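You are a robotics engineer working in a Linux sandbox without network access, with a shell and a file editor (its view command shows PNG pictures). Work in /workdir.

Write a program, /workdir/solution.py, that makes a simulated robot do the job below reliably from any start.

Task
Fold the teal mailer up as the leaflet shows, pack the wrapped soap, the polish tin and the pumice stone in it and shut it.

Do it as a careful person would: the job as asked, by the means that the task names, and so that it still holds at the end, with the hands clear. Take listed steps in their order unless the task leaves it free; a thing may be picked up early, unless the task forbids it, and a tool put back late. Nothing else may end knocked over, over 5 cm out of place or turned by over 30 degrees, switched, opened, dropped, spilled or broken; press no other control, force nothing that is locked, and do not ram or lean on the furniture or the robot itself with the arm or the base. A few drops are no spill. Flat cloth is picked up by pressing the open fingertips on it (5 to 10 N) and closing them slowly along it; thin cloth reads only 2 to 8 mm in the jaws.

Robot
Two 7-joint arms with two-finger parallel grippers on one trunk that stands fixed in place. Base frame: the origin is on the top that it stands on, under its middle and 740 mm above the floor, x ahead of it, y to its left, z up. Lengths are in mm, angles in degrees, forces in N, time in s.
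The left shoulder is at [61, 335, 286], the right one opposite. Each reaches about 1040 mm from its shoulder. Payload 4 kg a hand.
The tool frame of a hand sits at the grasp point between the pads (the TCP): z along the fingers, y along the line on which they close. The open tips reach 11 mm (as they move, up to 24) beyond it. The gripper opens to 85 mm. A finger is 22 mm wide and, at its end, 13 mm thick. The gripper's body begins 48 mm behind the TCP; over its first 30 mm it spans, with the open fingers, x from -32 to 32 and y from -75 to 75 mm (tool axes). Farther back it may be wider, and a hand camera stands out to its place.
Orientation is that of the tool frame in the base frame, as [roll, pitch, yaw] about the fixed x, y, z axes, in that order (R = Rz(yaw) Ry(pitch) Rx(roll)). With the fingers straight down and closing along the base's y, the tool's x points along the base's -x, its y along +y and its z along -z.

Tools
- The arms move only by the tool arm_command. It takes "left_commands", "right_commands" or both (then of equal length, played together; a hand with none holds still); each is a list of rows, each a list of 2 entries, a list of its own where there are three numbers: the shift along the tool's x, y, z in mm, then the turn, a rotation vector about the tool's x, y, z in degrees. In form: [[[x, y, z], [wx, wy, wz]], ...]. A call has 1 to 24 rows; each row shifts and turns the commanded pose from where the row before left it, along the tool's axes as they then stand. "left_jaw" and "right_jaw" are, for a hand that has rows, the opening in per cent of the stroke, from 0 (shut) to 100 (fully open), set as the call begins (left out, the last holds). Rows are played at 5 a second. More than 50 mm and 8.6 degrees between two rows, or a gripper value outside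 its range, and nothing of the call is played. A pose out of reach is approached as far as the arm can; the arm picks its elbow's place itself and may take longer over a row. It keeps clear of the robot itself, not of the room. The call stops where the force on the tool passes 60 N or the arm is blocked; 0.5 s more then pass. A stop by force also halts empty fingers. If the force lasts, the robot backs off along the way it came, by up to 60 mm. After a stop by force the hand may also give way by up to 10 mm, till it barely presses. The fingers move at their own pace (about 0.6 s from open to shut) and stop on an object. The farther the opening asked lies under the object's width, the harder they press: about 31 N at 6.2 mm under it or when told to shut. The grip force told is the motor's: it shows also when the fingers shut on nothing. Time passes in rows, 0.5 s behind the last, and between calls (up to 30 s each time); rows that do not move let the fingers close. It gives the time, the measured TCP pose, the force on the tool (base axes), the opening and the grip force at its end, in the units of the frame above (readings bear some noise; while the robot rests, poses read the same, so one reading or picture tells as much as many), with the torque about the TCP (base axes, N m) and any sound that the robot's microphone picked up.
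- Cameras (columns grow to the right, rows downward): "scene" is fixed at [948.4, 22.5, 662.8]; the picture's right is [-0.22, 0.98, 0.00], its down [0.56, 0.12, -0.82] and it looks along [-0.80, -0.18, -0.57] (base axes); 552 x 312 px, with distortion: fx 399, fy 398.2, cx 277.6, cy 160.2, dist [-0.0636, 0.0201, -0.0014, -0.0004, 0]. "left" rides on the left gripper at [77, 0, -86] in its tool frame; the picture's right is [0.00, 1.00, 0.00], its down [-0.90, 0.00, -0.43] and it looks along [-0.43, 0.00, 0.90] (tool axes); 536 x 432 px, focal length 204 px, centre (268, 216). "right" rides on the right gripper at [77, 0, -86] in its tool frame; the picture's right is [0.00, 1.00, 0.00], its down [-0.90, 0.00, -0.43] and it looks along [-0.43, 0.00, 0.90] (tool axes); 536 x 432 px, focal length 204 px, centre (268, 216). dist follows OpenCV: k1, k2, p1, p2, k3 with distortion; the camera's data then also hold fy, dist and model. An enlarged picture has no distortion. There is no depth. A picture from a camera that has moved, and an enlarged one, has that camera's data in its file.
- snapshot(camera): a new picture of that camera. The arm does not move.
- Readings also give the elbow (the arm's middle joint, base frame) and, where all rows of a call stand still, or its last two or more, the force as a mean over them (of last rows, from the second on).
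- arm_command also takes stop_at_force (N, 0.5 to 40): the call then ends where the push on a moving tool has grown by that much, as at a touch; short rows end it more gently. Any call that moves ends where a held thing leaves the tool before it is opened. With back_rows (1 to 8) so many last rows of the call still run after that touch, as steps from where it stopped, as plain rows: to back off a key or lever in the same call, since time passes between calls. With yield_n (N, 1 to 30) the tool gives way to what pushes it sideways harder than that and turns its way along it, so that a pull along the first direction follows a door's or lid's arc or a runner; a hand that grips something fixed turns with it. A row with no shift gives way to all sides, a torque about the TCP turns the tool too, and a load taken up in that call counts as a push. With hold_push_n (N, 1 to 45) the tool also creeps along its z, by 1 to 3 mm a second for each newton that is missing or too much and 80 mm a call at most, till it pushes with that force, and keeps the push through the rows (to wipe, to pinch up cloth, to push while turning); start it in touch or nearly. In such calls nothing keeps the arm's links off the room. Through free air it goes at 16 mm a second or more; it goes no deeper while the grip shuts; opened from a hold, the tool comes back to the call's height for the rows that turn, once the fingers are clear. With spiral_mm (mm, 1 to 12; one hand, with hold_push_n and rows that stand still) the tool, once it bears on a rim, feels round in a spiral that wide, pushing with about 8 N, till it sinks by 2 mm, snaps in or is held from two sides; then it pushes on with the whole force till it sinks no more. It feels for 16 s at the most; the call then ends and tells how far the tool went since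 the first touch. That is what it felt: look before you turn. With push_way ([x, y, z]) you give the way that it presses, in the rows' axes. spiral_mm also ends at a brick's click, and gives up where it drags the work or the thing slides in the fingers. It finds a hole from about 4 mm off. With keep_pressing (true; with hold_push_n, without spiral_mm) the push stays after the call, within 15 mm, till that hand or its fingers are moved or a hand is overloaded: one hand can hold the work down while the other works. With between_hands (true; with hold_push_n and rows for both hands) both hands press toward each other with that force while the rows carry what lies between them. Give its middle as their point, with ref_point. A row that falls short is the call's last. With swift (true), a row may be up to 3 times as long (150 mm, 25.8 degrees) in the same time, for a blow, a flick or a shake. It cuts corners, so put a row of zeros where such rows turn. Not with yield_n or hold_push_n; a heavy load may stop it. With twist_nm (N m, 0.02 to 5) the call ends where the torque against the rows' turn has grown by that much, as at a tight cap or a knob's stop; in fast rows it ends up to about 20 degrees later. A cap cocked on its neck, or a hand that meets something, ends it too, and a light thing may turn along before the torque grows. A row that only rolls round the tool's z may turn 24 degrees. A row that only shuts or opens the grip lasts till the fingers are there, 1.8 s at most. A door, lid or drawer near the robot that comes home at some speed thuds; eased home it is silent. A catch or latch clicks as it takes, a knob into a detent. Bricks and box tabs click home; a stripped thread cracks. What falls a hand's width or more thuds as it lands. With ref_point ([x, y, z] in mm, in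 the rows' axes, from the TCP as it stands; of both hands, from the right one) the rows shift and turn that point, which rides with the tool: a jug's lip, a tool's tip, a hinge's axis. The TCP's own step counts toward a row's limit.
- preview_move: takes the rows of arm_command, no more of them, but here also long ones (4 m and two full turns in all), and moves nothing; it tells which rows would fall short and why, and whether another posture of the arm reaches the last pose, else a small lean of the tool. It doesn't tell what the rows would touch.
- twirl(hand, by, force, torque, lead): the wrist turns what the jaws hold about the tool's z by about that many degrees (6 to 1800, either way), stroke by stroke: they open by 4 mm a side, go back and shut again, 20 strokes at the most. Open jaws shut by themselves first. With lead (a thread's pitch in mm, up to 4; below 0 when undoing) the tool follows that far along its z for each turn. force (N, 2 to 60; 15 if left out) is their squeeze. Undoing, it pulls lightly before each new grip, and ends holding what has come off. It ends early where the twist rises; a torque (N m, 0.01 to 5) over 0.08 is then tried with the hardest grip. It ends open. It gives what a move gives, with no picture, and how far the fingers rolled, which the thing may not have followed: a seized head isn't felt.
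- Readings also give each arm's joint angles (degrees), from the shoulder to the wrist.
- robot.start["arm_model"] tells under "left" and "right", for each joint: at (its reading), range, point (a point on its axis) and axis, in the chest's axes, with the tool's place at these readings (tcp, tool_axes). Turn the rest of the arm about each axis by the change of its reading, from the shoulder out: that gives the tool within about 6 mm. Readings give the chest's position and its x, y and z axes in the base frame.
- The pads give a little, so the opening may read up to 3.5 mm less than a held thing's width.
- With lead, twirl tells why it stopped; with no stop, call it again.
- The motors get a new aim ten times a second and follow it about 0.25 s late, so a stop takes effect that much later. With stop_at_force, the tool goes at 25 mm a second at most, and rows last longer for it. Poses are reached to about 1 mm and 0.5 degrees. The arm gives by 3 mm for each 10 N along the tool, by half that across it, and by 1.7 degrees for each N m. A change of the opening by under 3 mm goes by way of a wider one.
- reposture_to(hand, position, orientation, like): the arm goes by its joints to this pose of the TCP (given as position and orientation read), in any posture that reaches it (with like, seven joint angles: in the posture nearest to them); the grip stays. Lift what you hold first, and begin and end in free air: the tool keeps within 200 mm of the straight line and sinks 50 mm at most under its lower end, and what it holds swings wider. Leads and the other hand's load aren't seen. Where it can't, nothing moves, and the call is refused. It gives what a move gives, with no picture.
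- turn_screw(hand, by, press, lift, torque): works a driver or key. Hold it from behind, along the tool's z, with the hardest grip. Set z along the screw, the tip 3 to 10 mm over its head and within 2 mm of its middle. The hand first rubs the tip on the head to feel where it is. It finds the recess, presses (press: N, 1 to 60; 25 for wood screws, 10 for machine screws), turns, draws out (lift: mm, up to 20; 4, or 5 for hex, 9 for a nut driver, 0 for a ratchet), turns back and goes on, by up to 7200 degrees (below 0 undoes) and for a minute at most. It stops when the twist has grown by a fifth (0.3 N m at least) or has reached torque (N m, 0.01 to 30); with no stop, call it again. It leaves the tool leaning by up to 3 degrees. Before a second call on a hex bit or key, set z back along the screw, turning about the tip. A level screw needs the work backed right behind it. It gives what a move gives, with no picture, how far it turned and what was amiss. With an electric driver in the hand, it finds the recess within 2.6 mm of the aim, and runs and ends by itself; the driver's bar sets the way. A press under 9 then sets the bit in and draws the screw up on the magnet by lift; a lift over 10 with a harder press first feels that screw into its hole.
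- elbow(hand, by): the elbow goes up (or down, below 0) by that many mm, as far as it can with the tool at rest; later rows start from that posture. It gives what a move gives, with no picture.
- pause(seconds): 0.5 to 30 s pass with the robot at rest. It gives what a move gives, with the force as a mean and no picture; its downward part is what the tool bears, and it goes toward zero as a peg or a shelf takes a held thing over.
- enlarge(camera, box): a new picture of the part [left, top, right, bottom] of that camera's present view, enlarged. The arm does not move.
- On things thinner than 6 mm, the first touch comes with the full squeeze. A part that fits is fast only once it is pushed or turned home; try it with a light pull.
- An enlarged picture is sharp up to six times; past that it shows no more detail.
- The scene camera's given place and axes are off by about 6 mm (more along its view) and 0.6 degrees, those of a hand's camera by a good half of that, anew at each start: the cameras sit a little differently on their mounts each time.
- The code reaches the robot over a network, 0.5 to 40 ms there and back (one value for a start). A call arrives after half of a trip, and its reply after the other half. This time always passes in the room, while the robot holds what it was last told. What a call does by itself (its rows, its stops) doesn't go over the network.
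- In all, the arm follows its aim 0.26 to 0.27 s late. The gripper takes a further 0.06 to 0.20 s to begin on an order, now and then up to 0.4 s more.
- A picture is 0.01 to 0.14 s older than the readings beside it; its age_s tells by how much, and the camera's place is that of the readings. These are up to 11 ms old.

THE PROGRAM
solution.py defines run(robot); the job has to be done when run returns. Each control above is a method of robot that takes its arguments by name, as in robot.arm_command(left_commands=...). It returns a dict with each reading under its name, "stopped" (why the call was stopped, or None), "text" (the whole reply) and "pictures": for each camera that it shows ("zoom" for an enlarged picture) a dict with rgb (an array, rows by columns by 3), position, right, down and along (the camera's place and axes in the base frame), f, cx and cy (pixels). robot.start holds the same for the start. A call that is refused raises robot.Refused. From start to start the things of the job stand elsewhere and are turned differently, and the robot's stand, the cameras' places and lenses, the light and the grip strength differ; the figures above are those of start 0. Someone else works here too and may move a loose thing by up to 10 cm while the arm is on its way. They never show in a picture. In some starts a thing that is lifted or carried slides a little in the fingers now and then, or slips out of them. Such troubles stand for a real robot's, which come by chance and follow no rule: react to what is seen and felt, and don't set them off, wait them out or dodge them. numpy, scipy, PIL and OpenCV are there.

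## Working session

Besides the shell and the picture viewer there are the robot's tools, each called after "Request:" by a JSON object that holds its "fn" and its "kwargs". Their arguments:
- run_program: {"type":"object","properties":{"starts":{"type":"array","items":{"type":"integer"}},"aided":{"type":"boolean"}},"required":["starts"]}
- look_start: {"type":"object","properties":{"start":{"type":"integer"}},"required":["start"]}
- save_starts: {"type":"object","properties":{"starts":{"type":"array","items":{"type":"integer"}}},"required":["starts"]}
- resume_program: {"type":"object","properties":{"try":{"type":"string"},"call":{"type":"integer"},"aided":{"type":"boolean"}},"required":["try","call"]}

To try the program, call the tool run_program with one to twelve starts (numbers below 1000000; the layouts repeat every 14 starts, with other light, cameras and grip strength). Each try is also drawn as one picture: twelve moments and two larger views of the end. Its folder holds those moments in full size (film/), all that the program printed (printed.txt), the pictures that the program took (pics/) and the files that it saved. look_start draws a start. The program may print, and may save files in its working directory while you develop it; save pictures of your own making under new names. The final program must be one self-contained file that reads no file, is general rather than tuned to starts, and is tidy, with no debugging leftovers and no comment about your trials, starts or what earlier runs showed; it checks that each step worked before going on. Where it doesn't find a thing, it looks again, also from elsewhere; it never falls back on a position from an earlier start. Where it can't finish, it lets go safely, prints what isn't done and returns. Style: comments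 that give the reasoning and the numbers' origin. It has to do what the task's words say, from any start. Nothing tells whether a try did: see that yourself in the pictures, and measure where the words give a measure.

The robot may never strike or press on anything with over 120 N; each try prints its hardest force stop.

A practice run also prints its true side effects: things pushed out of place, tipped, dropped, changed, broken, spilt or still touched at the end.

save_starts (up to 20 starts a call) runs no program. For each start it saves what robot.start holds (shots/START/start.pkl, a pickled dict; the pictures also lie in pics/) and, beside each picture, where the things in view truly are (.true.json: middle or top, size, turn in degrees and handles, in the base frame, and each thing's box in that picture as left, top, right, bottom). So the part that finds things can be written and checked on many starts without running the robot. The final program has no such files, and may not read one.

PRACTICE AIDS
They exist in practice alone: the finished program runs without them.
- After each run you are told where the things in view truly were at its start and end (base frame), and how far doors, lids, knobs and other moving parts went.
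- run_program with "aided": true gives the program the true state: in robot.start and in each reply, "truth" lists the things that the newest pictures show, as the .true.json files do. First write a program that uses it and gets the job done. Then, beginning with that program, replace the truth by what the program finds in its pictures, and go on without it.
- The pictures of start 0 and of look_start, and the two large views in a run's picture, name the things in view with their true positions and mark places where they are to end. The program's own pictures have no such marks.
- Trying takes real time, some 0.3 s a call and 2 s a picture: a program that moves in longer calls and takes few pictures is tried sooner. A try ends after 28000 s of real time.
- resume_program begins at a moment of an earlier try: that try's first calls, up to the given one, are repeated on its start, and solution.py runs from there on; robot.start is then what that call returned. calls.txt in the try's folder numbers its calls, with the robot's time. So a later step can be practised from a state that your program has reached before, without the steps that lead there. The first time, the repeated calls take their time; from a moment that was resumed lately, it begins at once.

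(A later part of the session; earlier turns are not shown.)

```bash
cd /workdir; cut -c1-200 runs/052_start3/printed.txt; echo; cut -c1-170 runs/049_start3/printed.txt | head -12;  cut -c1-170 runs/050_start3/printed.txt; for r in 031 032 033 034; do echo == $r; cut -c1-170 runs/${r}_start3/printed.txt | head -24; done
```

```text
[] r [-30.4 156.3 192.3] F [ 0.1 -0.2 -0.2] w 50.4 M=[296.0, -61.0, 2.0],90.0,0 l=-21.3 t=None tf=52.8 bw=83.4 fw=90.8 llw=101.7 rlw=96.4
[-26, 55] r [-29.6 128.  193.9] F [-0.5  0.8  0.7] w 50.4 M=[296.0, -61.0, 2.0],90.0,0 l=-17.4 t=None tf=53.5 bw=83.4 fw=90.8 llw=101.7 rlw=96.4
[-8, 72] r [-30.2  76.7 189.9] F [-0.8  0.9  1.1] w 50.4 M=[296.0, -61.0, 2.0],90.0,0 l=2.8 t=None tf=63.5 bw=83.4 fw=90.8 llw=101.7 rlw=96.4
[7, 92] r [-29.2  42.3 169.4] F [-0.7  0.2  2.3] w 50.4 M=[296.0, -61.0, 2.0],90.0,0 l=18.0 t=None tf=81.4 bw=83.5 fw=90.8 llw=101.7 rlw=96.4
[22, 106] r [-29.6  18.8 146.1] F [-0.2 -1.9  4.6] w 51.3 M=[296.0, -62.0, 2.0],90.0,0 l=33.3 t=None tf=96.8 bw=83.5 fw=90.8 llw=101.7 rlw=96.4
[42, 112] r [-29.2  -3.7 117.6] F [-0.8 -2.7  4.3] w 51.3 M=[296.0, -62.0, 2.0],90.0,0 l=52.4 t=None tf=101.5 bw=None fw=90.8 llw=101.7 rlw=96.4
[58, 114] r [-29.3 -14.4  93.2] F [ 0.7 -4.3  3.6] w 51.3 M=[296.0, -62.0, 2.0],90.0,0 l=67.5 t=None tf=103.0 bw=None fw=90.8 llw=101.7 rlw=96.4
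[68, 112] r [-29.3 -19.3  79.2] F [ 0.1 -4.2  2.6] w 51.3 M=[295.0, -62.0, 2.0],90.0,0 l=77.2 t=None tf=100.9 bw=None fw=90.8 llw=101.7 rlw=96.4
[75, 95] r [-29.5 -34.5  78.3] F [-0.9  2.5  1.8] w 62.7 M=[295.0, -62.0, 2.0],90.0,0 l=78.0 t=None tf=96.6 bw=None fw=90.8 llw=101.7 rlw=96.4
[83, 95] r [-29.2 -38.3  71.3] F [0.3 0.7 3.1] w 62.7 M=[296.0, -62.0, 2.0],90.0,0 l=85.9 t=None tf=92.2 bw=None fw=90.8 llw=101.7 rlw=96.4
[90, 95] r [-29.5 -39.   63.1] F [-0.4  0.4  2.9] w 62.0 M=[296.0, -62.0, 2.0],90.0,0 l=94.0 t=None tf=85.2 bw=None fw=90.8 llw=101.7 rlw=96.4
bear r [-29.5 -39.2  59.6] F [-0.7  0.2  3.9] w 62.8 M=[296.0, -62.0, 2.0],90.0,0 l=96.9 t=None tf=82.1 bw=None fw=90.7 llw=101.7 rlw=96.4
bear r [-29.4 -39.2  59.2] F [-1.9  0.1  9.3] w 63.6 M=[296.0, -62.0, 2.0],90.0,0 l=96.9 t=None tf=82.1 bw=None fw=90.7 llw=101.7 rlw=96.4
[]
up r [-29.  -38.9  70.6] F [-0.1 -0.8  0.3] w 62.5 M=[296.0, -62.0, 2.0],90.0,0 l=96.8 t=None tf=82.1 bw=None fw=90.7 llw=101.6 rlw=96.4
up r [-28.2 -38.9  84.6] F [-0.2  0.3  0. ] w 62.5 M=[296.0, -62.0, 2.0],90.0,0 l=96.8 t=None tf=82.1 bw=None fw=90.7 llw=101.6 rlw=96.4
up r [-29.2 -38.7  98.7] F [-0.1  0.1 -0.5] w 62.5 M=[296.0, -62.0, 2.0],90.0,0 l=96.8 t=None tf=82.1 bw=None fw=90.7 llw=101.6 rlw=96.4
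up r [-28.7 -38.2 115.5] F [0.5 0.6 0.2] w 62.5 M=[296.0, -62.0, 2.0],90.0,0 l=96.8 t=None tf=82.1 bw=None fw=90.7 llw=101.6 rlw=96.4

1.354212539475632 {'hand': 'left', 'lean': 8} {'hand': 'right', 'v': -20, 'forward': 15}
[] l [127.4  95.1 126.1] F [ 0.5 -0.5  1.3] w 75.1 M=[296.0, -61.0, 2.0],90.0,0 rlw=-0.2 l=-18.1 bw=83.3
[-2, 22] l [125.5  57.  131.4] F [-3.9  1.  -2.2] w 3.0 M=[299.0, -58.0, 4.0],89.0,1 rlw=20.0 l=-2.8 bw=83.3
[-2, 60] l [110.5  40.  133.6] F [-0.5  1.9 -1.7] w 3.0 M=[299.0, -58.0, 4.0],89.0,1 rlw=58.2 l=-2.9 bw=None
[-2, 98] l [ 87.6  35.5 134.1] F [ 1.9  2.5 -1.6] w 3.0 M=[299.0, -59.0, 4.0],89.0,1 rlw=96.9 l=-4.1 bw=None
[-14, 95] l [ 70.3  51.5 135.9] F [ 2.4 -0.2  0. ] w 40.3 M=[297.0, -60.0, 2.0],90.0,0 rlw=97.1 l=-15.8 bw=None
[-18, 135] l [ 49.   57.  128.2] F [1.3 0.7 1. ] w 40.3 M=[297.0, -60.0, 2.0],90.0,0 rlw=139.9 l=-17.9 bw=84.0
[-24, 160] l [ 35.4  68.3 117.4] F [ 0.6 -1.1  1.7] w 40.1 M=[297.0, -60.0, 2.0],90.0,0 rlw=163.6 l=-22.9 bw=84.0
[-32, 170] l [ 28.2  80.  109.8] F [ 0.6 -1.1 -0.2] w 40.1 M=[296.0, -60.0, 2.0],90.0,0 rlw=172.0 l=-31.1 bw=83.3
80 l [ 90.2  21.2 197.5] F [-1.1  0.2 -0.7] w 40.1 M=[296.0, -60.0, 2.0],90.0,0 rlw=96.5 l=-18.1 bw=83.3
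Traceback (most recent call last):
0.8153149360543787 {'hand': 'left', 'u': 0, 'camera': 180, 'side': 15} {'hand': 'right', 'v': -20, 'forward': 15}
[] l [ -0.  133.3 186. ] F [ 0.6 -0.5  1.6] w 85.1 M=[296.0, -60.0, 2.0],90.0,0 l=-18.1 t=None tf=0.2 bw=83.3
[-21, 27] l [ -0.7 107.6 185.5] F [-2.9 -2.9 -3.7] w 3.2 M=[296.0, -60.0, 2.0],90.0,0 l=-16.4 t=None tf=21.6 bw=83.2
[-34, 55] l [ -1.1 122.7 173. ] F [-0.4 -1.6  2.7] w 3.2 M=[296.0, -60.0, 2.0],90.0,0 l=-28.9 t=None tf=49.1 bw=83.2
[-46, 82] l [ -0.9 134.1 155.4] F [-1.3 -0.3  3.9] w 3.2 M=[296.0, -60.0, 2.0],90.0,0 l=-41.0 t=None tf=76.9 bw=83.1
[-56, 107] l [ -0.6 140.8 135.3] F [0.2 1.4 4.4] w 2.7 M=[296.0, -60.0, 2.0],90.0,0 l=-51.7 t=None tf=103.8 bw=83.1
[-24, 55] l [  0.4 104.1 179.8] F [-3.1 -0.9 -2. ] w 2.7 M=[297.0, -59.0, 2.0],90.0,0 l=-21.1 t=None tf=52.6 bw=83.3
tuck l [ 20.6  72.4 249.5] F [0.2 0.1 0.3] w 70.1 M=[297.0, -59.0, 2.0],90.0,0 l=-21.3 t=None tf=52.8 bw=83.3
== 031
{'front': 90} r [-62.4 -20.   99. ] F [-0.1 -3.6 -0.9] w 2.9 M=[329.0, -64.0, 41.0],89.0,44 fw=57.9 bw=43.1 l=0.5
{'front': 90} r [-62.   32.1 128.3] F [-2.6 -2.6  0.1] w 3.0 M=[304.0, -64.0, 56.0],89.0,73 fw=36.0 bw=73.1 l=0.5
B l [50.5 86.9  5. ] F [ 6.6  1.7 29.7] w 0.0 M=[304.0, -64.0, 56.0],89.0,73 
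A r [-60.8  32.4 128.4] F [ 1.1 -0.5 -0.9] w 3.0 M=[298.0, -62.0, 58.0],89.0,67 fw=42.1 bw=62.9 l=4.0
{'front': 90} r [-59.8 -19.6 101. ] F [ 0.5  0.3 -0.7] w 3.0 M=[327.0, -62.0, 43.0],90.0,43 fw=57.8 bw=41.2 l=1.9
{'front': 90} r [-61.6 -56.7  20. ] F [ 1.5 -0.3  2. ] w 3.0 M=[355.0, -63.0, 2.0],90.0,1 fw=91.4 bw=32.5 l=0.2
0.7899999999999999 {'hand': 'left', 's': 1, 'camera': 0, 'side': 15, 'forward': 15}
{'back': 34} l [119.3 154.9  60.6] F [1.8 5.9 2.4] w 71.9 M=[359.0, -64.0, 2.0],89.0,0 bw=30.9 l=-0.2 rlw=-0.6
{'back': 46} l [118.9 136.2  82.5] F [4.5 9.4 6.9] w 73.2 M=[361.0, -64.0, 2.0],89.0,0 bw=40.6 l=-0.0 rlw=0.6
{'back': 66} l [115.9  88.6 109.9] F [-0.1  1.2  0. ] w 70.9 M=[355.0, -63.0, 2.0],89.0,2 bw=61.1 l=4.2 rlw=2.2
{'back': 86} l [115.9  44.5 126. ] F [0.1 1.3 1.7] w 71.2 M=[356.0, -63.0, 3.0],89.0,4 bw=73.0 l=6.2 rlw=2.9
grip l [115.6  59.2 123. ] F [ 0.1  2.  -0.1] w 2.6 M=[357.0, -63.0, 6.0],89.0,6 bw=78.2 l=5.8 rlw=-0.9
{'back': 118, 'lid': -28} l [118.1  30.9 114.8] F [3.1 5.3 2. ] w 3.2 M=[362.0, -62.0, 2.0],86.0,2 bw=97.3 l=-6.9 rlw=-3.3
alone l [115.4  26.9 117.7] F [-0.4  0.5  3.5] w 3.2 M=[378.0, -71.0, -1.0],83.0,10 fw=75.9 bw=75.3 l=4.7 rlw=-7.0
{'back': 130, 'lid': -40} l [114.7  17.7 113.6] F [ 0.7  2.  12.6] w 3.2 M=[387.0, -69.0, 4.0],86.0,1 bw=89.5 l=0.9 rlw=-3.5 rbe=0.5
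{'back': 140, 'lid': -50} l [114.3   7.8 112.7] F [ 1.1  2.9 23.7] w 2.6 M=[387.0, -69.0, 5.0],86.0,2 bw=99.1 l=-8.6 rlw=-3.3 rbe=0.4
{'back': 146, 'lid': -56} l [114.4   1.1 109.5] F [ 1.6  0.1 27.4] w 2.6 M=[387.0, -69.0, 5.0],86.0,2 bw=106.1 l=-16.0 rlw=-3.6 rbe=-0.2
{'back': 150, 'lid': -60} l [113.8  -3.8 106.2] F [ 0.7 -3.  27.2] w 3.3 M=[387.0, -69.0, 5.0],86.0,2 bw=None l=-23.3 rlw=-4.0 rbe=-0.9
held l [114.2  -4.8 105.3] F [ 1.1 -4.  24.3] w 3.3 M=[387.0, -69.0, 6.0],86.0,2 bw=None l=-25.4 rlw=-4.5
{'back': 90, 'lid': 0} l [116.6  56.4 122.4] F [ 0.2 -1.   0.5] w 3.0 M=[348.0, -65.0, 6.0],88.0,11 bw=81.9 l=-3.1 rlw=-2.5 rbe=-1.5
free l [120.8  58.6 235.4] F [ 0.  -0.8 -0.6] w 85.2 M=[367.0, -67.0, 2.0],81.0,0 fw=75.6 bw=60.5 l=-9.1 rlw=-0.9 rbe=-1.4
== 032
{'back': 33} l [117.8 158.7  63.2] F [1.1 3.2 0.6] w 60.9 M=[356.0, -63.0, 2.0],89.0,0 bw=31.3 l=-0.2 rlw=-0.3
{'back': 45} l [115.7 138.   86.6] F [0.7 0.2 0. ] w 60.9 M=[355.0, -63.0, 2.0],90.0,1 bw=43.1 l=0.8 rlw=0.0
{'back': 60} l [116.3 105.6 108.9] F [0.4 1.6 0.2] w 60.9 M=[356.0, -63.0, 2.0],89.0,2 bw=55.5 l=3.0 rlw=1.1
{'back': 80} l [117.2  54.7 123.2] F [0.1 1.  1.2] w 60.9 M=[356.0, -63.0, 3.0],89.0,3 bw=71.7 l=6.0 rlw=2.9
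grip l [116.4  62.3 122.9] F [-0.2  0.3  0.8] w 3.1 M=[356.0, -63.0, 5.0],89.0,6 bw=76.7 l=7.0 rlw=-1.0
back l [116.8  62.3 122.2] F [-1.2  0.6  0.6] w 3.1 M=[301.0, -63.0, 6.0],89.0,4 bw=77.6 l=7.6 rlw=-1.3
{'back': 90, 'lid': 0} l [116.7  57.  122.3] F [-0.7  2.1  1.7] w 3.1 M=[302.0, -63.0, 6.0],88.0,4 bw=81.0 l=4.9 rlw=-1.4
press -5.1 l [116.7  57.  117.2] F [0.5 2.7 1.4] w 3.1 M=[302.0, -63.0, 3.0],88.0,2 bw=83.8 l=4.4 rlw=-1.4
press -10.3 l [116.8  56.8 114. ] F [0.2 2.1 5.3] w 3.1 M=[301.0, -63.0, 2.0],88.0,0 bw=85.7 l=4.3 rlw=-1.4
press -14.4 l [116.5  56.6 114. ] F [ 4.2  3.1 17.6] w 3.1 M=[301.0, -63.0, 2.0],88.0,0 bw=85.8 l=4.3 rlw=-1.3
100 l [116.4  44.2 113.8] F [ 3.5  2.7 18.6] w 3.1 M=[301.0, -63.0, 2.0],88.0,0 bw=97.0 l=-6.3 rlw=-1.3
110 l [116.2  33.9 111.4] F [ 1.4  1.7 18.2] w 3.1 M=[301.0, -63.0, 2.0],88.0,0 bw=106.5 l=-15.5 rlw=-1.4
120 l [115.5  22.9 106.5] F [ 0.9 -0.4 15.8] w 3.1 M=[301.0, -63.0, 2.0],88.0,0 bw=118.9 l=-28.6 rlw=-1.9
alone l [115.6  22.  105.6] F [ 0.3 -0.8 14.5] w 3.1 M=[301.0, -63.0, 2.0],88.0,0 fw=76.1 bw=120.1 l=-30.1 rlw=-2.3
130 l [115.3  13.2  99.3] F [ 0.3 -2.4 12.4] w 3.1 M=[301.0, -63.0, 2.0],88.0,0 bw=None l=-40.6 rlw=-2.3 rbe=-0.1
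140 l [115.2   6.5  93.2] F [ 1.4 -0.5 17.6] w 3.1 M=[301.0, -63.0, 2.0],88.0,0 bw=None l=-48.6 rlw=-2.2 rbe=-3.7
146 l [114.8   3.6  90.3] F [ 2.9  1.7 20.7] w 3.1 M=[301.0, -63.0, 2.0],88.0,0 bw=None l=-51.4 rlw=-1.9 rbe=-9.6
150 l [114.8   1.6  87.8] F [ 2.4  2.1 23.2] w 3.1 M=[301.0, -63.0, 2.0],88.0,0 bw=None l=-54.5 rlw=-1.8 rbe=-17.3
held l [114.9   0.   83.5] F [ 0.9 -0.7 13.8] w 3.0 M=[301.0, -63.0, 2.0],88.0,0 bw=None l=-59.7 rlw=-2.2
120 l [116.3  22.9 102.2] F [-1.  -1.9  4.5] w 3.0 M=[296.0, -62.0, 2.0],88.0,0 bw=126.2 l=-36.9 rlw=-2.0 rbe=-15.4
{'back': 90, 'lid': 0} l [116.2  56.7 123.3] F [0.6 0.7 0. ] w 3.0 M=[278.0, -60.0, 9.0],92.0,7 bw=106.6 l=-24.4 rlw=1.6 rbe=-15.4
free l [120.   57.7 237.8] F [ 0.5  0.6 -0.2] w 85.0 M=[294.0, -60.0, 2.0],85.0,0 fw=75.7 bw=83.9 l=-26.8 rlw=1.5 rbe=-15.4
== 033
0.5346904510719521 {'hand': 'left', 'camera': 0, 'side': 15, 'forward': 0} {'hand': 'right', 'u': -70, 'camera': 180, 'side': 0}
pinch r [-69.7 -53.   25.1] F [ 1.   2.5 11.4] w 2.8 M=[291.0, -50.0, 2.0],85.0,0 fw=89.3
bear r [-79.5 -57.   25.1] F [ 0.5  3.  12.9] w 2.8 M=[291.0, -50.0, 2.0],85.0,0 fw=89.3
at l [121.3 -87.1  21.3] F [0.2 0.2 0.6] w 0.0 M=[292.0, -50.0, 2.0],85.0,0 rfe=-15.0
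{('front ear', 1): np.float64(48.66666666666667)} l [133.8 -37.6  21.6] F [ 1.2  0.5 -0.3] w 0.0 M=[290.0, -51.0, 2.0],86.0,0 rfe=50.2 fw=89.3 bw=None
{('front ear', 1): np.float64(110.33333333333334)} l [ 98.5 -11.6  22. ] F [0.6 1.1 0.8] w 0.0 M=[292.0, -50.0, 2.0],85.0,0 rfe=110.6 fw=89.4 bw=74.6
{('front ear', 1): np.float64(172.0)} l [ 61.6 -36.2  20.9] F [4.5 3.9 1. ] w 0.0 M=[304.0, -47.0, 2.0],79.0,0 rfe=172.0 fw=89.5 bw=74.6
held l [ 61.4 -36.6  20.9] F [3.8 3.1 0. ] w 0.0 M=[305.0, -47.0, 2.0],79.0,0 rfe=172.0
{('front ear', 1): 90} l [114.1 -11.6  60.8] F [-0.6 -0.2 -0.2] w 0.0 M=[295.0, -50.0, 2.0],85.0,0 rfe=98.3
1.6355255050332418 {'hand': 'left', 'camera': -90, 'side': 30, 'forward': 30} {'hand': 'right', 'u': -70, 'camera': 180, 'side': 0}
at l [124.4  94.9  24.1] F [16.8 -8.1 18.4] w 0.0 M=[293.0, -52.0, 4.0],86.0,2 rbe=-11.5
{('back ear', 1): np.float64(47.333333333333336)} l [130.7  49.2  22.9] F [-0.4  0.7 -0.6] w 0.0 M=[295.0, -51.0, 2.0],85.0,0 rbe=-6.3 fw=90.3 bw=None
{('back ear', 1): np.float64(109.66666666666667)} l [99.1 26.9 25. ] F [-0.2 -0.3  0.7] w 0.0 M=[296.0, -51.0, 2.0],85.0,0 rbe=-6.4 fw=90.4 bw=48.1
{('back ear', 1): np.float64(172.0)} l [55.6 43.  23.3] F [-0.1 -0.5 -0.1] w 0.0 M=[296.0, -51.0, 2.0],85.0,0 rbe=-6.7 fw=90.4 bw=48.3
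held l [55.7 43.  23.4] F [-0.1 -0.2  0.9] w 0.0 M=[295.0, -51.0, 2.0],85.0,0 rbe=-7.3
{('back ear', 1): 90} l [107.7  33.4  65.7] F [-1.   0.4  0.5] w 0.0 M=[295.0, -51.0, 2.0],85.0,0 rbe=-7.5
end l [107.6  33.5  65.4] F [ 0.4 -0.5  0.4] w 0.0 M=[295.0, -51.0, 2.0],85.0,0 rfe=98.2 rbe=-7.5 fw=90.6 bw=48.8
Traceback (most recent call last):
  File "solution.py", line 767, in run
    g.call('pause',seconds=3); f.log(w.hand,'end','rfe','rbe','fw','bw'); zoom(robot,f.M.out((60,0,30)),160)
== 034
0.41623760467728443 {'hand': 'left', 'turn': 90, 'side': 15, 'ahead': 0, 'last': 15, 'forward': -10} {'hand': 'right', 'u': -70, 'camera': 180, 'side': 0}
pinch r [-70.5 -54.2  27.2] F [-0.4  1.2  0.1] w 3.0 M=[292.0, -59.0, 2.0],85.0,0 fw=89.7
bear r [-71.3 -56.7  27.2] F [-2.6  2.4 12.2] w 3.0 M=[292.0, -59.0, 2.0],85.0,0 fw=89.4
at l [133.6 -93.1  14.4] F [0.9 0.3 0.6] w 0.0 M=[292.0, -59.0, 2.0],85.0,0 rfe=-12.7 bw=80.1
{('front ear', 1): np.float64(46.66666666666667)} l [144.2 -47.3  13.6] F [ 1.2 -2.5  0.4] w 0.0 M=[290.0, -60.0, 2.0],87.0,0 rfe=33.7 fw=89.8 bw=80.1
{('front ear', 1): np.float64(106.33333333333334)} l [114.1 -14.1  13.5] F [ 0.5 -0.3 -0.1] w 0.0 M=[292.0, -59.0, 2.0],86.0,0 rfe=114.0 fw=89.5 bw=None
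{('front ear', 1): np.float64(166.0)} l [ 65.7 -34.6  13.5] F [0.5 0.7 0.6] w 0.0 M=[292.0, -59.0, 2.0],85.0,0 rfe=166.4 fw=89.6 bw=80.1
held l [ 66.  -34.8  13.3] F [0.4 0.9 0.4] w 0.0 M=[292.0, -59.0, 2.0],85.0,0 rfe=166.1
{('front ear', 1): 80} l [132.2 -24.8  13.8] F [ 0.  -0.5  0.3] w 0.0 M=[294.0, -58.0, 2.0],85.0,0 rfe=72.0 bw=80.1
1.165693180249989 {'hand': 'left', 'turn': 0, 'side': 30, 'ahead': 30, 'last': 15, 'forward': 10} {'hand': 'right', 'u': -70, 'camera': 180, 'side': 0}
at l [130.  134.5  15.7] F [-0.2 -0.3  1.1] w 0.0 M=[294.0, -58.0, 2.0],85.0,0 rbe=-13.8 bw=80.1
{('back ear', 1): np.float64(45.33333333333333)} l [149.3  49.   14.9] F [ 2.2  0.5 -0.1] w 0.0 M=[293.0, -58.0, 2.0],85.0,0 rbe=37.9 fw=89.9 bw=None
{('back ear', 1): np.float64(105.66666666666666)} l [109.9  14.6  18.2] F [ 1.  -1.  -1.6] w 0.0 M=[293.0, -58.0, 2.0],85.0,0 rbe=95.6 fw=89.9 bw=72.4
{('back ear', 1): np.float64(166.0)} l [64.9 34.1 15.9] F [-0.3 -1.7 -0.8] w 0.0 M=[293.0, -59.0, 2.0],85.0,0 rbe=160.7 fw=89.9 bw=70.5
held l [65.2 34.1 15.9] F [ 0.3 -0.2  1. ] w 0.0 M=[293.0, -59.0, 2.0],85.0,0 rbe=160.7
{('back ear', 1): 80} l [133.5  24.5  17.2] F [0.6 0.2 0.2] w 0.0 M=[293.0, -58.0, 2.0],85.0,0 rbe=89.9 bw=None
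end l [163.7  23.8  35.9] F [0.7 0.2 0.1] w 0.0 M=[293.0, -58.0, 2.0],85.0,0 rfe=74.1 rbe=89.9 fw=89.9 bw=None
```

```bash
cd /workdir; ls; ls s src dev; wc -l s/* src/* dev/*.py; cat mk
```

```text
__pycache__
backup
dev
mk
mont.py
pics
runs
s
shots
solution.py
src
start0
dev:
chk.py
dbg.py
gv.py
lib.py
maps.py
off.py
rect.py
t1.py
t10.py
t11.py
t12.py
t13.py
t14.py
t15.py
t16.py
t17.py
t18.py
t19.py
t2.py
t20.py
t21.py
t22.py
t23.py
t24.py
t3.py
t4.py
t5.py
t6.py
t7.py
t8.py
t9.py
v1.py
v2.py
v3.py
v4.py

s:
eyes.py
geo.py
rig.py

src:
geo.py
plan.py
rig.py
steps.py
   237 s/eyes.py
   258 s/geo.py
   177 s/rig.py
   189 src/geo.py
   185 src/plan.py
   173 src/rig.py
   413 src/steps.py
    28 dev/chk.py
    21 dev/dbg.py
    14 dev/gv.py
   172 dev/lib.py
    25 dev/maps.py
    13 dev/off.py
     8 dev/rect.py
    12 dev/t1.py
    22 dev/t10.py
    11 dev/t11.py
     8 dev/t12.py
     9 dev/t13.py
    14 dev/t14.py
     9 dev/t15.py
    20 dev/t16.py
    11 dev/t17.py
    17 dev/t18.py
    15 dev/t19.py
    14 dev/t2.py
    13 dev/t20.py
    10 dev/t21.py
    12 dev/t22.py
     9 dev/t23.py
    28 dev/t24.py
    24 dev/t3.py
    11 dev/t4.py
    19 dev/t5.py
    14 dev/t6.py
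    34 dev/t7.py
    15 dev/t8.py
    14 dev/t9.py
    33 dev/v1.py
    20 dev/v2.py
    23 dev/v3.py
    21 dev/v4.py
  2375 total
#!/bin/bash
cat src/geo.py src/rig.py src/plan.py dev/dbg.py src/steps.py "$@" > solution.py && python3 -m py_compile solution.py && echo built
```

```bash
cd /workdir; cat s/geo.py
```

```text
"""Folds the teal mailer, packs the soap, the polish tin and the pumice stone, and shuts it.

The mailer's frame has its origin under the middle of the floor panel, u along the floor's length and
v toward the lid. Lengths are in mm, angles in degrees, forces in N.

A crease springs back: it rests at about 0.6 of the angle that it was held at. So every flap is folded
far beyond its place. One hand does that while the other holds the card. The hands are bulky and the
arms stand close to the work, so before each step a planner chooses where the mailer is to lie, which
hand works and how both are turned. The cameras then fit a model of the card to its teal outline.
"""
import functools
import itertools

import cv2
import numpy as np
from scipy import ndimage
from scipy.spatial import cKDTree
from scipy.spatial.transform import Rotation

U, V, Z = np.eye(3)
HANDS = ("left", "right")


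class Failed(Exception):
    """A step did not work."""


def sn(a):
    return np.sin(np.radians(a))


def cs(a):
    return np.cos(np.radians(a))


def size(v):
    return np.linalg.norm(v, axis=-1)


def unit(v):
    return np.asarray(v, float) / size(v)[..., None]


def bearing(v):
    return np.degrees(np.arctan2(v[1], v[0]))


def heading(deg):
    return np.array([cs(deg), sn(deg), 0])


def rot(axis, deg):
    x, y, z = unit(axis)
    k = np.array([[0, -z, y], [z, 0, -x], [-y, x, 0]])
    return np.eye(3) + sn(deg) * k + (1 - cs(deg)) * k @ k


def wrap(deg):
    return (deg + 180) % 360 - 180


def ramp(values, zero, one):
    return np.clip((values - zero) / (one - zero), 0, 1)


def other(hand):
    return HANDS[hand == "left"]


def shifted(pose, by):
    return pose[0] + by, pose[1]


def lifted(points, z):
    points = np.asarray(points, float)
    return np.concatenate([points, np.full(points.shape[:-1] + (1,), z)], -1)


def thinned(points, step):
    return points[np.unique((points / step).round(), axis=0, return_index=True)[1]]


def grid(**choices):
    return [dict(zip(choices, values)) for values in itertools.product(*choices.values())]


class Frame:
    """A place and a turn on the bench."""

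    def __init__(self, x, y, yaw):
        self.c, self.yaw, self.R = np.array([x, y, 0.0]), yaw, rot(Z, yaw)

    def out(self, p):
        return np.asarray(p, float) @ self.R.T + self.c

    def inv(self, p):
        return (np.asarray(p, float) - self.c) @ self.R

    def pose(self, pose):
        return self.out(pose[0]), self.R @ pose[1]

    def local(self, pose):
        return self.inv(pose[0]), self.R.T @ pose[1]

    def toward(self, goal, share):
        return Frame(*(self.c + share * (goal.c - self.c))[:2], self.yaw + share * wrap(goal.yaw - self.yaw))

    def off(self, goal):
        """About how far a corner of the box is from where it would be at `goal`."""
        return size(goal.c - self.c) + 2 * abs(wrap(goal.yaw - self.yaw))


# --------------------------------------------------------------- the mailer
def mirrored(half):
    return half + [(-u, v) for u, v in half[::-1]]


# The blank, measured in pictures; the card is 3 mm thick. name: (parent, point on the crease, axis, outline)
# The floor's own angle tips it up about the back crease. Each end strip is outer wall, top and inner wall.
PANELS = {
    "floor": (None, (0, 56.5), -U, mirrored([(103.5, -56.5), (103.5, 56.5)])),
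    "front": ("floor", (0, -56.5), -U, mirrored([(11, -116.5), (100, -116.5), (100, -56.5)])),
    "back": ("floor", (0, 56.5), U, mirrored([(100, 56.5), (100, 117.5)])),
    "lid": ("back", (0, 117.5), U, mirrored([(92, 117.5), (92, 226.5)])),
    "tuck": ("lid", (0, 226.5), U, mirrored([(87, 226.5), (87, 268), (83, 277), (75, 280.5)])),
}
EAR = [(100, 59.5), (151, 59.5), (151, 98.5), (126, 113), (100, 114)]
for side in (1, -1):
    for flap, carrier, crease, outline in (
        ("front ear", "front", 100, [(u, -v) for u, v in EAR]),
        ("back ear", "back", 100, EAR),
        ("outer", "floor", 103.5, [(103.5, -57), (164, -57), (164, 57), (103.5, 57)]),
        ("top", ("outer", side), 164, [(164, -54), (170.5, -53), (170.5, 53), (164, 54)]),
        ("inner", ("top", side), 170.5, [(170.5, -53), (229, -50), (229, 50), (170.5, 53)]),
        ("wing", "lid", 92, [(92, 120), (108, 124), (126, 141), (143, 166), (143, 201), (92, 219)]),
    ):
        PANELS[flap, side] = (carrier, (side * crease, 0), -side * V, [(side * u, v) for u, v in outline])


def along_outline(corners, step):
    corners = np.asarray(corners, float)
    return np.vstack([np.linspace(a, b, max(1, int(size(b - a) / step)), endpoint=False)
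                      for a, b in zip(corners, np.roll(corners, -1, 0))])


def depth_in(corners, points):
    polygon = np.asarray(corners, np.float32)
    return np.array([cv2.pointPolygonTest(polygon, (float(u), float(v)), True) for u, v in points])


def face_of(corners, step=14):
    spans = [np.arange(a + step / 2, b, step) for a, b in zip(np.min(corners, 0), np.max(corners, 0))]
    inside = np.array(list(itertools.product(*spans))).reshape(-1, 2)
    return lifted(np.vstack([along_outline(corners, step / 2), inside[depth_in(corners, inside) > 0]]), 1.5)


def rim_of(corners):
    points = along_outline(corners, 6)
    ahead = np.roll(points, -1, 0) - points
    return np.stack([lifted(points + ahead / 2, 0), lifted(points + ahead / 2, 3), lifted(points + ahead, 0)], 1)


FACES = {name: face_of(panel[3]) for name, panel in PANELS.items()}
RIMS = {name: rim_of(panel[3]) for name, panel in PANELS.items()}
CORNERS = {name: np.vstack([lifted(panel[3], 0), lifted(panel[3], 3)]) for name, panel in PANELS.items()}


def placed(folds):
    """For each panel, the (R, t) that carries it from the flat blank to where the fold angles put it."""
    moves = {None: (np.eye(3), folds.get("slide", 0) * V)}
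    for name, (parent, pivot, axis, _) in PANELS.items():
        R, t = moves[parent]
        pivot = np.array([*pivot, 1.5])
        Q = R @ rot(axis, folds[name]) if folds.get(name) else R
        moves[name] = Q, R @ pivot + t - Q @ pivot
    return {name: moves[name] for name in PANELS}


def folded(points, folds):
    return [points[name] @ R.T + t for name, (R, t) in placed(folds).items()]


def card(folds):
    return np.vstack(folded(FACES, folds))


# -------------------------------------------------------------- the gripper
def tip_z(width):
    """How far the tips reach beyond the TCP: they swing on 57 mm links."""
    return np.sqrt(57.15 ** 2 - (width / 2 - 5.5) ** 2) - 32.9


def tool(camera, forward=0, side=0):
    """Fingers down, camera toward that azimuth; then the wrist leans to -v and to +u."""
    x = heading(camera)
    return rot(U, forward) @ rot(V, side) @ np.column_stack([x, np.cross(-Z, x), -Z])


def tips_at(point, R, width):
    """The pose that puts the middle between the fingertips on a point."""
    return np.asarray(point, float) - R[:, 2] * tip_z(width), R


def pad_at(point, R, width, toward):
    """The pose that puts the tip of one pad, the one on the side `toward`, on a point."""
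    return tips_at(np.asarray(point, float) - R[:, 1] * np.sign(R[:, 1] @ toward) * width / 2, R, width)


FINGERS = 8  # so many of the hull's boxes are the fingers


def hull(width):
    """The hand as boxes (x0, x1, y0, y1, z0, z1) in the tool frame, measured in pictures of it."""
    h, t = width / 2, tip_z(width)
    half = [(-11, 11, h, h + 6, t - 37, t), (-11, 11, h, h + 15, t - 44, t - 7),
            (-11, 11, h, h + 21, t - 44, t - 20), (-11, 11, h, h + 27, t - 44, t - 33),
            (-11, 11, h + 10, h + 31, t - 57, t - 44), (-15, 15, 0.6 * h + 2, h + 13, -48, t - 44),
            (-19, 19, 0, 0.6 * h + 20, -70, -48), (-16, 16, 57, 75, -92, -35), (-14, 14, 30, 60, -92, -78)]
    boxes = [b for x0, x1, y0, y1, z0, z1 in half for b in ((x0, x1, y0, y1, z0, z1), (x0, x1, -y1, -y0, z0, z1))]
    return np.array(boxes + [(-30, 30, -30, 30, -75, -48), (-38, 38, -38, 38, -150, -75), (-58, -38, -14, 14, -115, -75),
                             (38, 91, -13, 13, -108, -72), (38, 85, -43, 43, -165, -130), (-44, 44, -44, 44, -340, -150)], float)


# The edges of one finger, from the tip of its pad's face; it lies toward +y, and its back slopes by 22 degrees.
FINGER = np.array([(x, y, -z) for x in (-11, -4, 4, 11) for z in np.arange(0, 52, 3.5)
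                   for y in (0, np.interp(z, (0, 7, 51), (6.5, 13, 31)))])
SHUT = np.vstack([FINGER, FINGER * (1, -1, 1)])


def touching(name, folds, at, R, shape):
    """Where a shape that is turned by R just touches a panel's outer face, opposite the blank's point `at`."""
    Q, t = placed(folds)[name]
    local = shape @ R.T @ Q
    depth = depth_in(PANELS[name][3], local[:, :2] + at)
    return Q @ (*at, -local[depth >= min(-1, depth.max()), 2].max()) + t


def gap(pose, boxes, points):
    """Least distance from points to the boxes of a hand; below 0 inside."""
    p = (points - pose[0]) @ pose[1]
    p = p[(abs(p[:, :2]).max(1) < 125) & (p[:, 2] < 70)]
    d = np.maximum(boxes[:, None, 0::2] - p, p - boxes[:, None, 1::2])
    return (size(np.maximum(d, 0)) + np.minimum(d.max(2), 0)).min(initial=30)


def points_on(boxes, shares=(0, 1)):
    f = np.array(list(itertools.product(shares, repeat=3)))
    return boxes[:, None, 0::2] + f * (boxes[:, None, 1::2] - boxes[:, None, 0::2])


@functools.cache
def skin_at(width):
    return thinned(np.vstack([*points_on(hull(width)[:-6]), *points_on(hull(width)[-6:], (0, 0.5, 1))]), 5)


def skin(pose, width):
    """Points all over a hand."""
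    return skin_at(round(width)) @ pose[1].T + pose[0]
```

```bash
cd /workdir; cat s/rig.py
```

```text
# ----------------------------------------------------------------- the arms
UPPER_ARM, FOREARM, WRIST = 421, 314, 310  # shoulder to elbow to wrist to TCP, from the arm model
MAST_PLATE = np.array([(-30, 75, -30, 30, 50, 95)])  # the camera mast stands at the origin; this juts out of its foot


def joints(shoulder, p, R):
    """Elbow and wrist for tool poses, with the elbow at its highest."""
    wrist = p - WRIST * R[..., 2]
    span, ahead = size(wrist - shoulder)[..., None], unit(wrist - shoulder)
    along = np.minimum(UPPER_ARM, (UPPER_ARM ** 2 - FOREARM ** 2 + span ** 2) / (2 * span))
    up = np.sqrt(np.maximum(0, UPPER_ARM ** 2 - along ** 2))
    return shoulder + along * ahead + up * unit(Z - ahead * ahead[..., 2:]), wrist


def links(shoulder, p, R):
    """Points along the middle of the arm, from the shoulder to the gripper's body."""
    chain = np.broadcast_arrays(shoulder, *joints(shoulder, p, R), p - 150 * R[..., 2])
    return np.concatenate([np.linspace(a, b, n, axis=-2) for a, b, n in zip(chain, chain[1:], (9, 8, 4))], -2)


def slack(shoulder, p, R):
    """How far poses are from the arm's limits, in mm or half degrees; below 0 out of reach.

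    The elbow's stop keeps the wrist 245 mm from the shoulder, the wrist bends by 117 degrees, and
    the last joint has its stop where the camera points to the inside of that bend."""
    elbow, wrist = joints(shoulder, p, R)
    span, fore = size(wrist - shoulder), unit(wrist - elbow)
    bend = np.degrees(np.arccos(np.clip((fore * R[..., 2]).sum(-1), -1, 1)))
    inside = 0.15 * (shoulder - wrist) * (1, 1, 0) / span[..., None] - fore
    roll = abs(np.degrees(np.arctan2((inside * R[..., 1]).sum(-1), (inside * R[..., 0]).sum(-1))))
    return np.minimum(np.minimum(span - 258, 722 - span), np.minimum(2 * (110 - bend), roll - 15))


def tube(a, b, radius):
    across = np.linalg.svd([b - a])[2][1:]
    return (np.linspace(a, b, 12)[:, None] + radius * np.array([heading(t)[:2] for t in range(0, 360, 30)]) @ across).reshape(-1, 3)


def between(start, path, mm, deg):
    """Poses along a path, no more than so many mm and degrees apart."""
    (p, R), out = start, []
    for q, Q in path:
        turn = Rotation.from_matrix(R.T @ Q).as_rotvec()
        n = max(1, int(np.ceil(max(size(q - p) / mm, np.degrees(size(turn)) / deg) - 1e-6)))
        shares = np.arange(1, n + 1)[:, None] / n
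        out += zip(p + (q - p) * shares, R @ Rotation.from_rotvec(turn * shares).as_matrix())
        p, R = q, Q
    return out


def as_rows(start, poses):
    return [[(R.T @ (q - p)).tolist(), Rotation.from_matrix(R.T @ Q).as_rotvec(degrees=True).tolist()]
            for (p, R), (q, Q) in zip([start] + poses, poses)]


class Rig:
    """The robot, driven by poses in the base frame. `aim` is the pose that each hand was last told."""

    def __init__(self, robot):
        self.robot, self.now, self.heard = robot, robot.start, ""
        self.chest = np.array(robot.start["chest axes"], float), np.array(robot.start["chest position"], float)
        self.shoulder = {}
        for hand in HANDS:
            points = self.chain(hand)[0]
            self.shoulder[hand] = np.array([*points[0, :2], points[1, 2]])
        self.aim = {hand: self.pose(hand) for hand in HANDS}

    def pose(self, hand):
        turn = Rotation.from_euler("xyz", self.now[hand + "_orientation"], degrees=True)
        return np.array(self.now[hand + "_position"], float), turn.as_matrix()

    def force(self, hand):
        return np.array(self.now[hand + "_ft_force"], float)

    def width(self, hand):
        return float(np.clip(self.now[hand + "_width"], 0, 85))

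    def chain(self, hand):
        """Where the joints are now, and their axes."""
        model = self.robot.start["arm_model"][hand]
        R, t, points, axes = self.chest[0].T, self.chest[1], [], []
        for point, axis, turn in zip(model["point"], model["axis"], np.subtract(self.now[hand + "_joint angles"], model["at"])):
            points.append(R @ point + t)
            axes.append(R @ axis)
            R = R @ rot(axis, turn)
            t = points[-1] - R @ point
        return np.array(points), np.array(axes)

    def parts(self, camera):
        """The robot as that camera may see it: convex clouds of points."""
        parts = [tube(Z * 0, Z * 55, 52), tube(Z * 55, Z * 700, 30), *points_on(MAST_PLATE)]
        for hand in HANDS:
            (p, R), boxes, points = self.pose(hand), hull(self.width(hand)), self.chain(hand)[0]
            spine = [self.shoulder[hand] * (1, 1, 0), self.shoulder[hand], points[3], points[5], p - 150 * R[:, 2]]
            parts += [tube(a, b, 52) for a, b in zip(spine, spine[1:3 if hand == camera else 5])]
            parts += list(points_on(boxes[:-5 if hand == camera else -1]) @ R.T + p)
        return parts

    def call(self, name, **arguments):
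        self.now = {**self.now, **getattr(self.robot, name)(**arguments)}
        self.heard += self.now["text"]
        return self.now

    def move(self, paths, mm=45, deg=8, jaws=None, **options):
        """Follows a path with one hand or both; `jaws` are openings in mm. False if it ended at an awaited touch."""
        poses = {hand: between(self.aim[hand], path, mm, deg) for hand, path in paths.items()}
        count = max(map(len, poses.values()))
        poses = {hand: p + p[-1:] * (count - len(p)) for hand, p in poses.items()}
        jaws = {hand + "_jaw": float(np.clip(width / 0.85, 0, 100)) for hand, width in (jaws or {}).items()}
        for first in range(0, count, 24):
            part = {hand: p[first:first + 24] for hand, p in poses.items()}
            rows = {hand + "_commands": as_rows(self.aim[hand], p) for hand, p in part.items()}
            stopped = self.call("arm_command", **rows, **jaws, **options)["stopped"]
            self.aim.update({hand: p[-1] for hand, p in part.items()})
            if stopped or "out of reach" in self.now["text"]:
                self.aim.update({hand: self.pose(hand) for hand in paths})
                if stopped and "held thing" in stopped:
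                    # Spread fingers that come off the card read like a grip that lets go. Real grips are checked by their width.
                    row = min(count - 1, first + int(stopped.split("row ")[1].split()[0]) - 1)
                    return self.move({hand: p[row:] for hand, p in poses.items()}, mm, deg, **options)
                if stopped and "stop_at_force" in options:
                    return False
                raise Failed(stopped or "a pose was out of reach")
            jaws = {}
        return True

    def shift(self, hand, by, **options):
        return self.move({hand: [shifted(self.aim[hand], by)]}, **options)

    def jaws(self, hand, width, rows=3):
        self.move({hand: [self.aim[hand]] * rows}, jaws={hand: width})

    def bear(self, hand, force):
        """Pushes a hand down till it bears with that force; the arm gives 0.3 mm a newton. Gives the way that it took."""
        way = 0
        for _ in range(8):
            missing = force - self.force(hand)[2]
            if missing < 3:
                break
            self.shift(hand, -Z * min(missing, 30) * 0.28)
            way += min(missing, 30) * 0.28
        return way

    def reaches(self, hand, path):
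        """Asks the robot whether its arm can follow a path from where it is."""
        poses = between(self.aim[hand], path, 1000, 100)
        poses = [poses[i] for i in np.unique(np.linspace(0, len(poses) - 1, 24).round().astype(int))]
        try:
            return "fall short" not in self.robot.preview_move(**{hand + "_commands": as_rows(self.aim[hand], poses)})["text"]
        except self.robot.Refused:
            return False

    def settle(self, hand):
        """In free air: takes out what a stop has left between the aim and the real pose."""
        goal = self.aim[hand]
        for _ in range(3):
            p, R = self.pose(hand)
            if size(p - goal[0]) < 2.2 and Rotation.from_matrix(R.T @ goal[1]).magnitude() < np.radians(1.1):
                return
            if size(self.force(hand)) > 12:
                break
            self.aim[hand] = p, R
            self.move({hand: [goal]})
        raise Failed("the arm was held up on its way")

    def unwind(self):
        """Turns the hands till their last joints are in the middle of their range, and lifts the elbows."""
        paths = {}
        for hand, (p, R) in self.aim.items():
            needed = -self.now[hand + "_joint angles"][6] * np.sign(self.chain(hand)[1][6, 2])
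            turn = needed + wrap(bearing(p - self.shoulder[hand]) - bearing(R[:, 0]) - needed)
            paths[hand] = [(p, rot(Z, turn * i / 4) @ R) for i in range(1, 5)]
        self.move(paths)
        for hand in HANDS:
            self.call("elbow", hand=hand, by=300)
```

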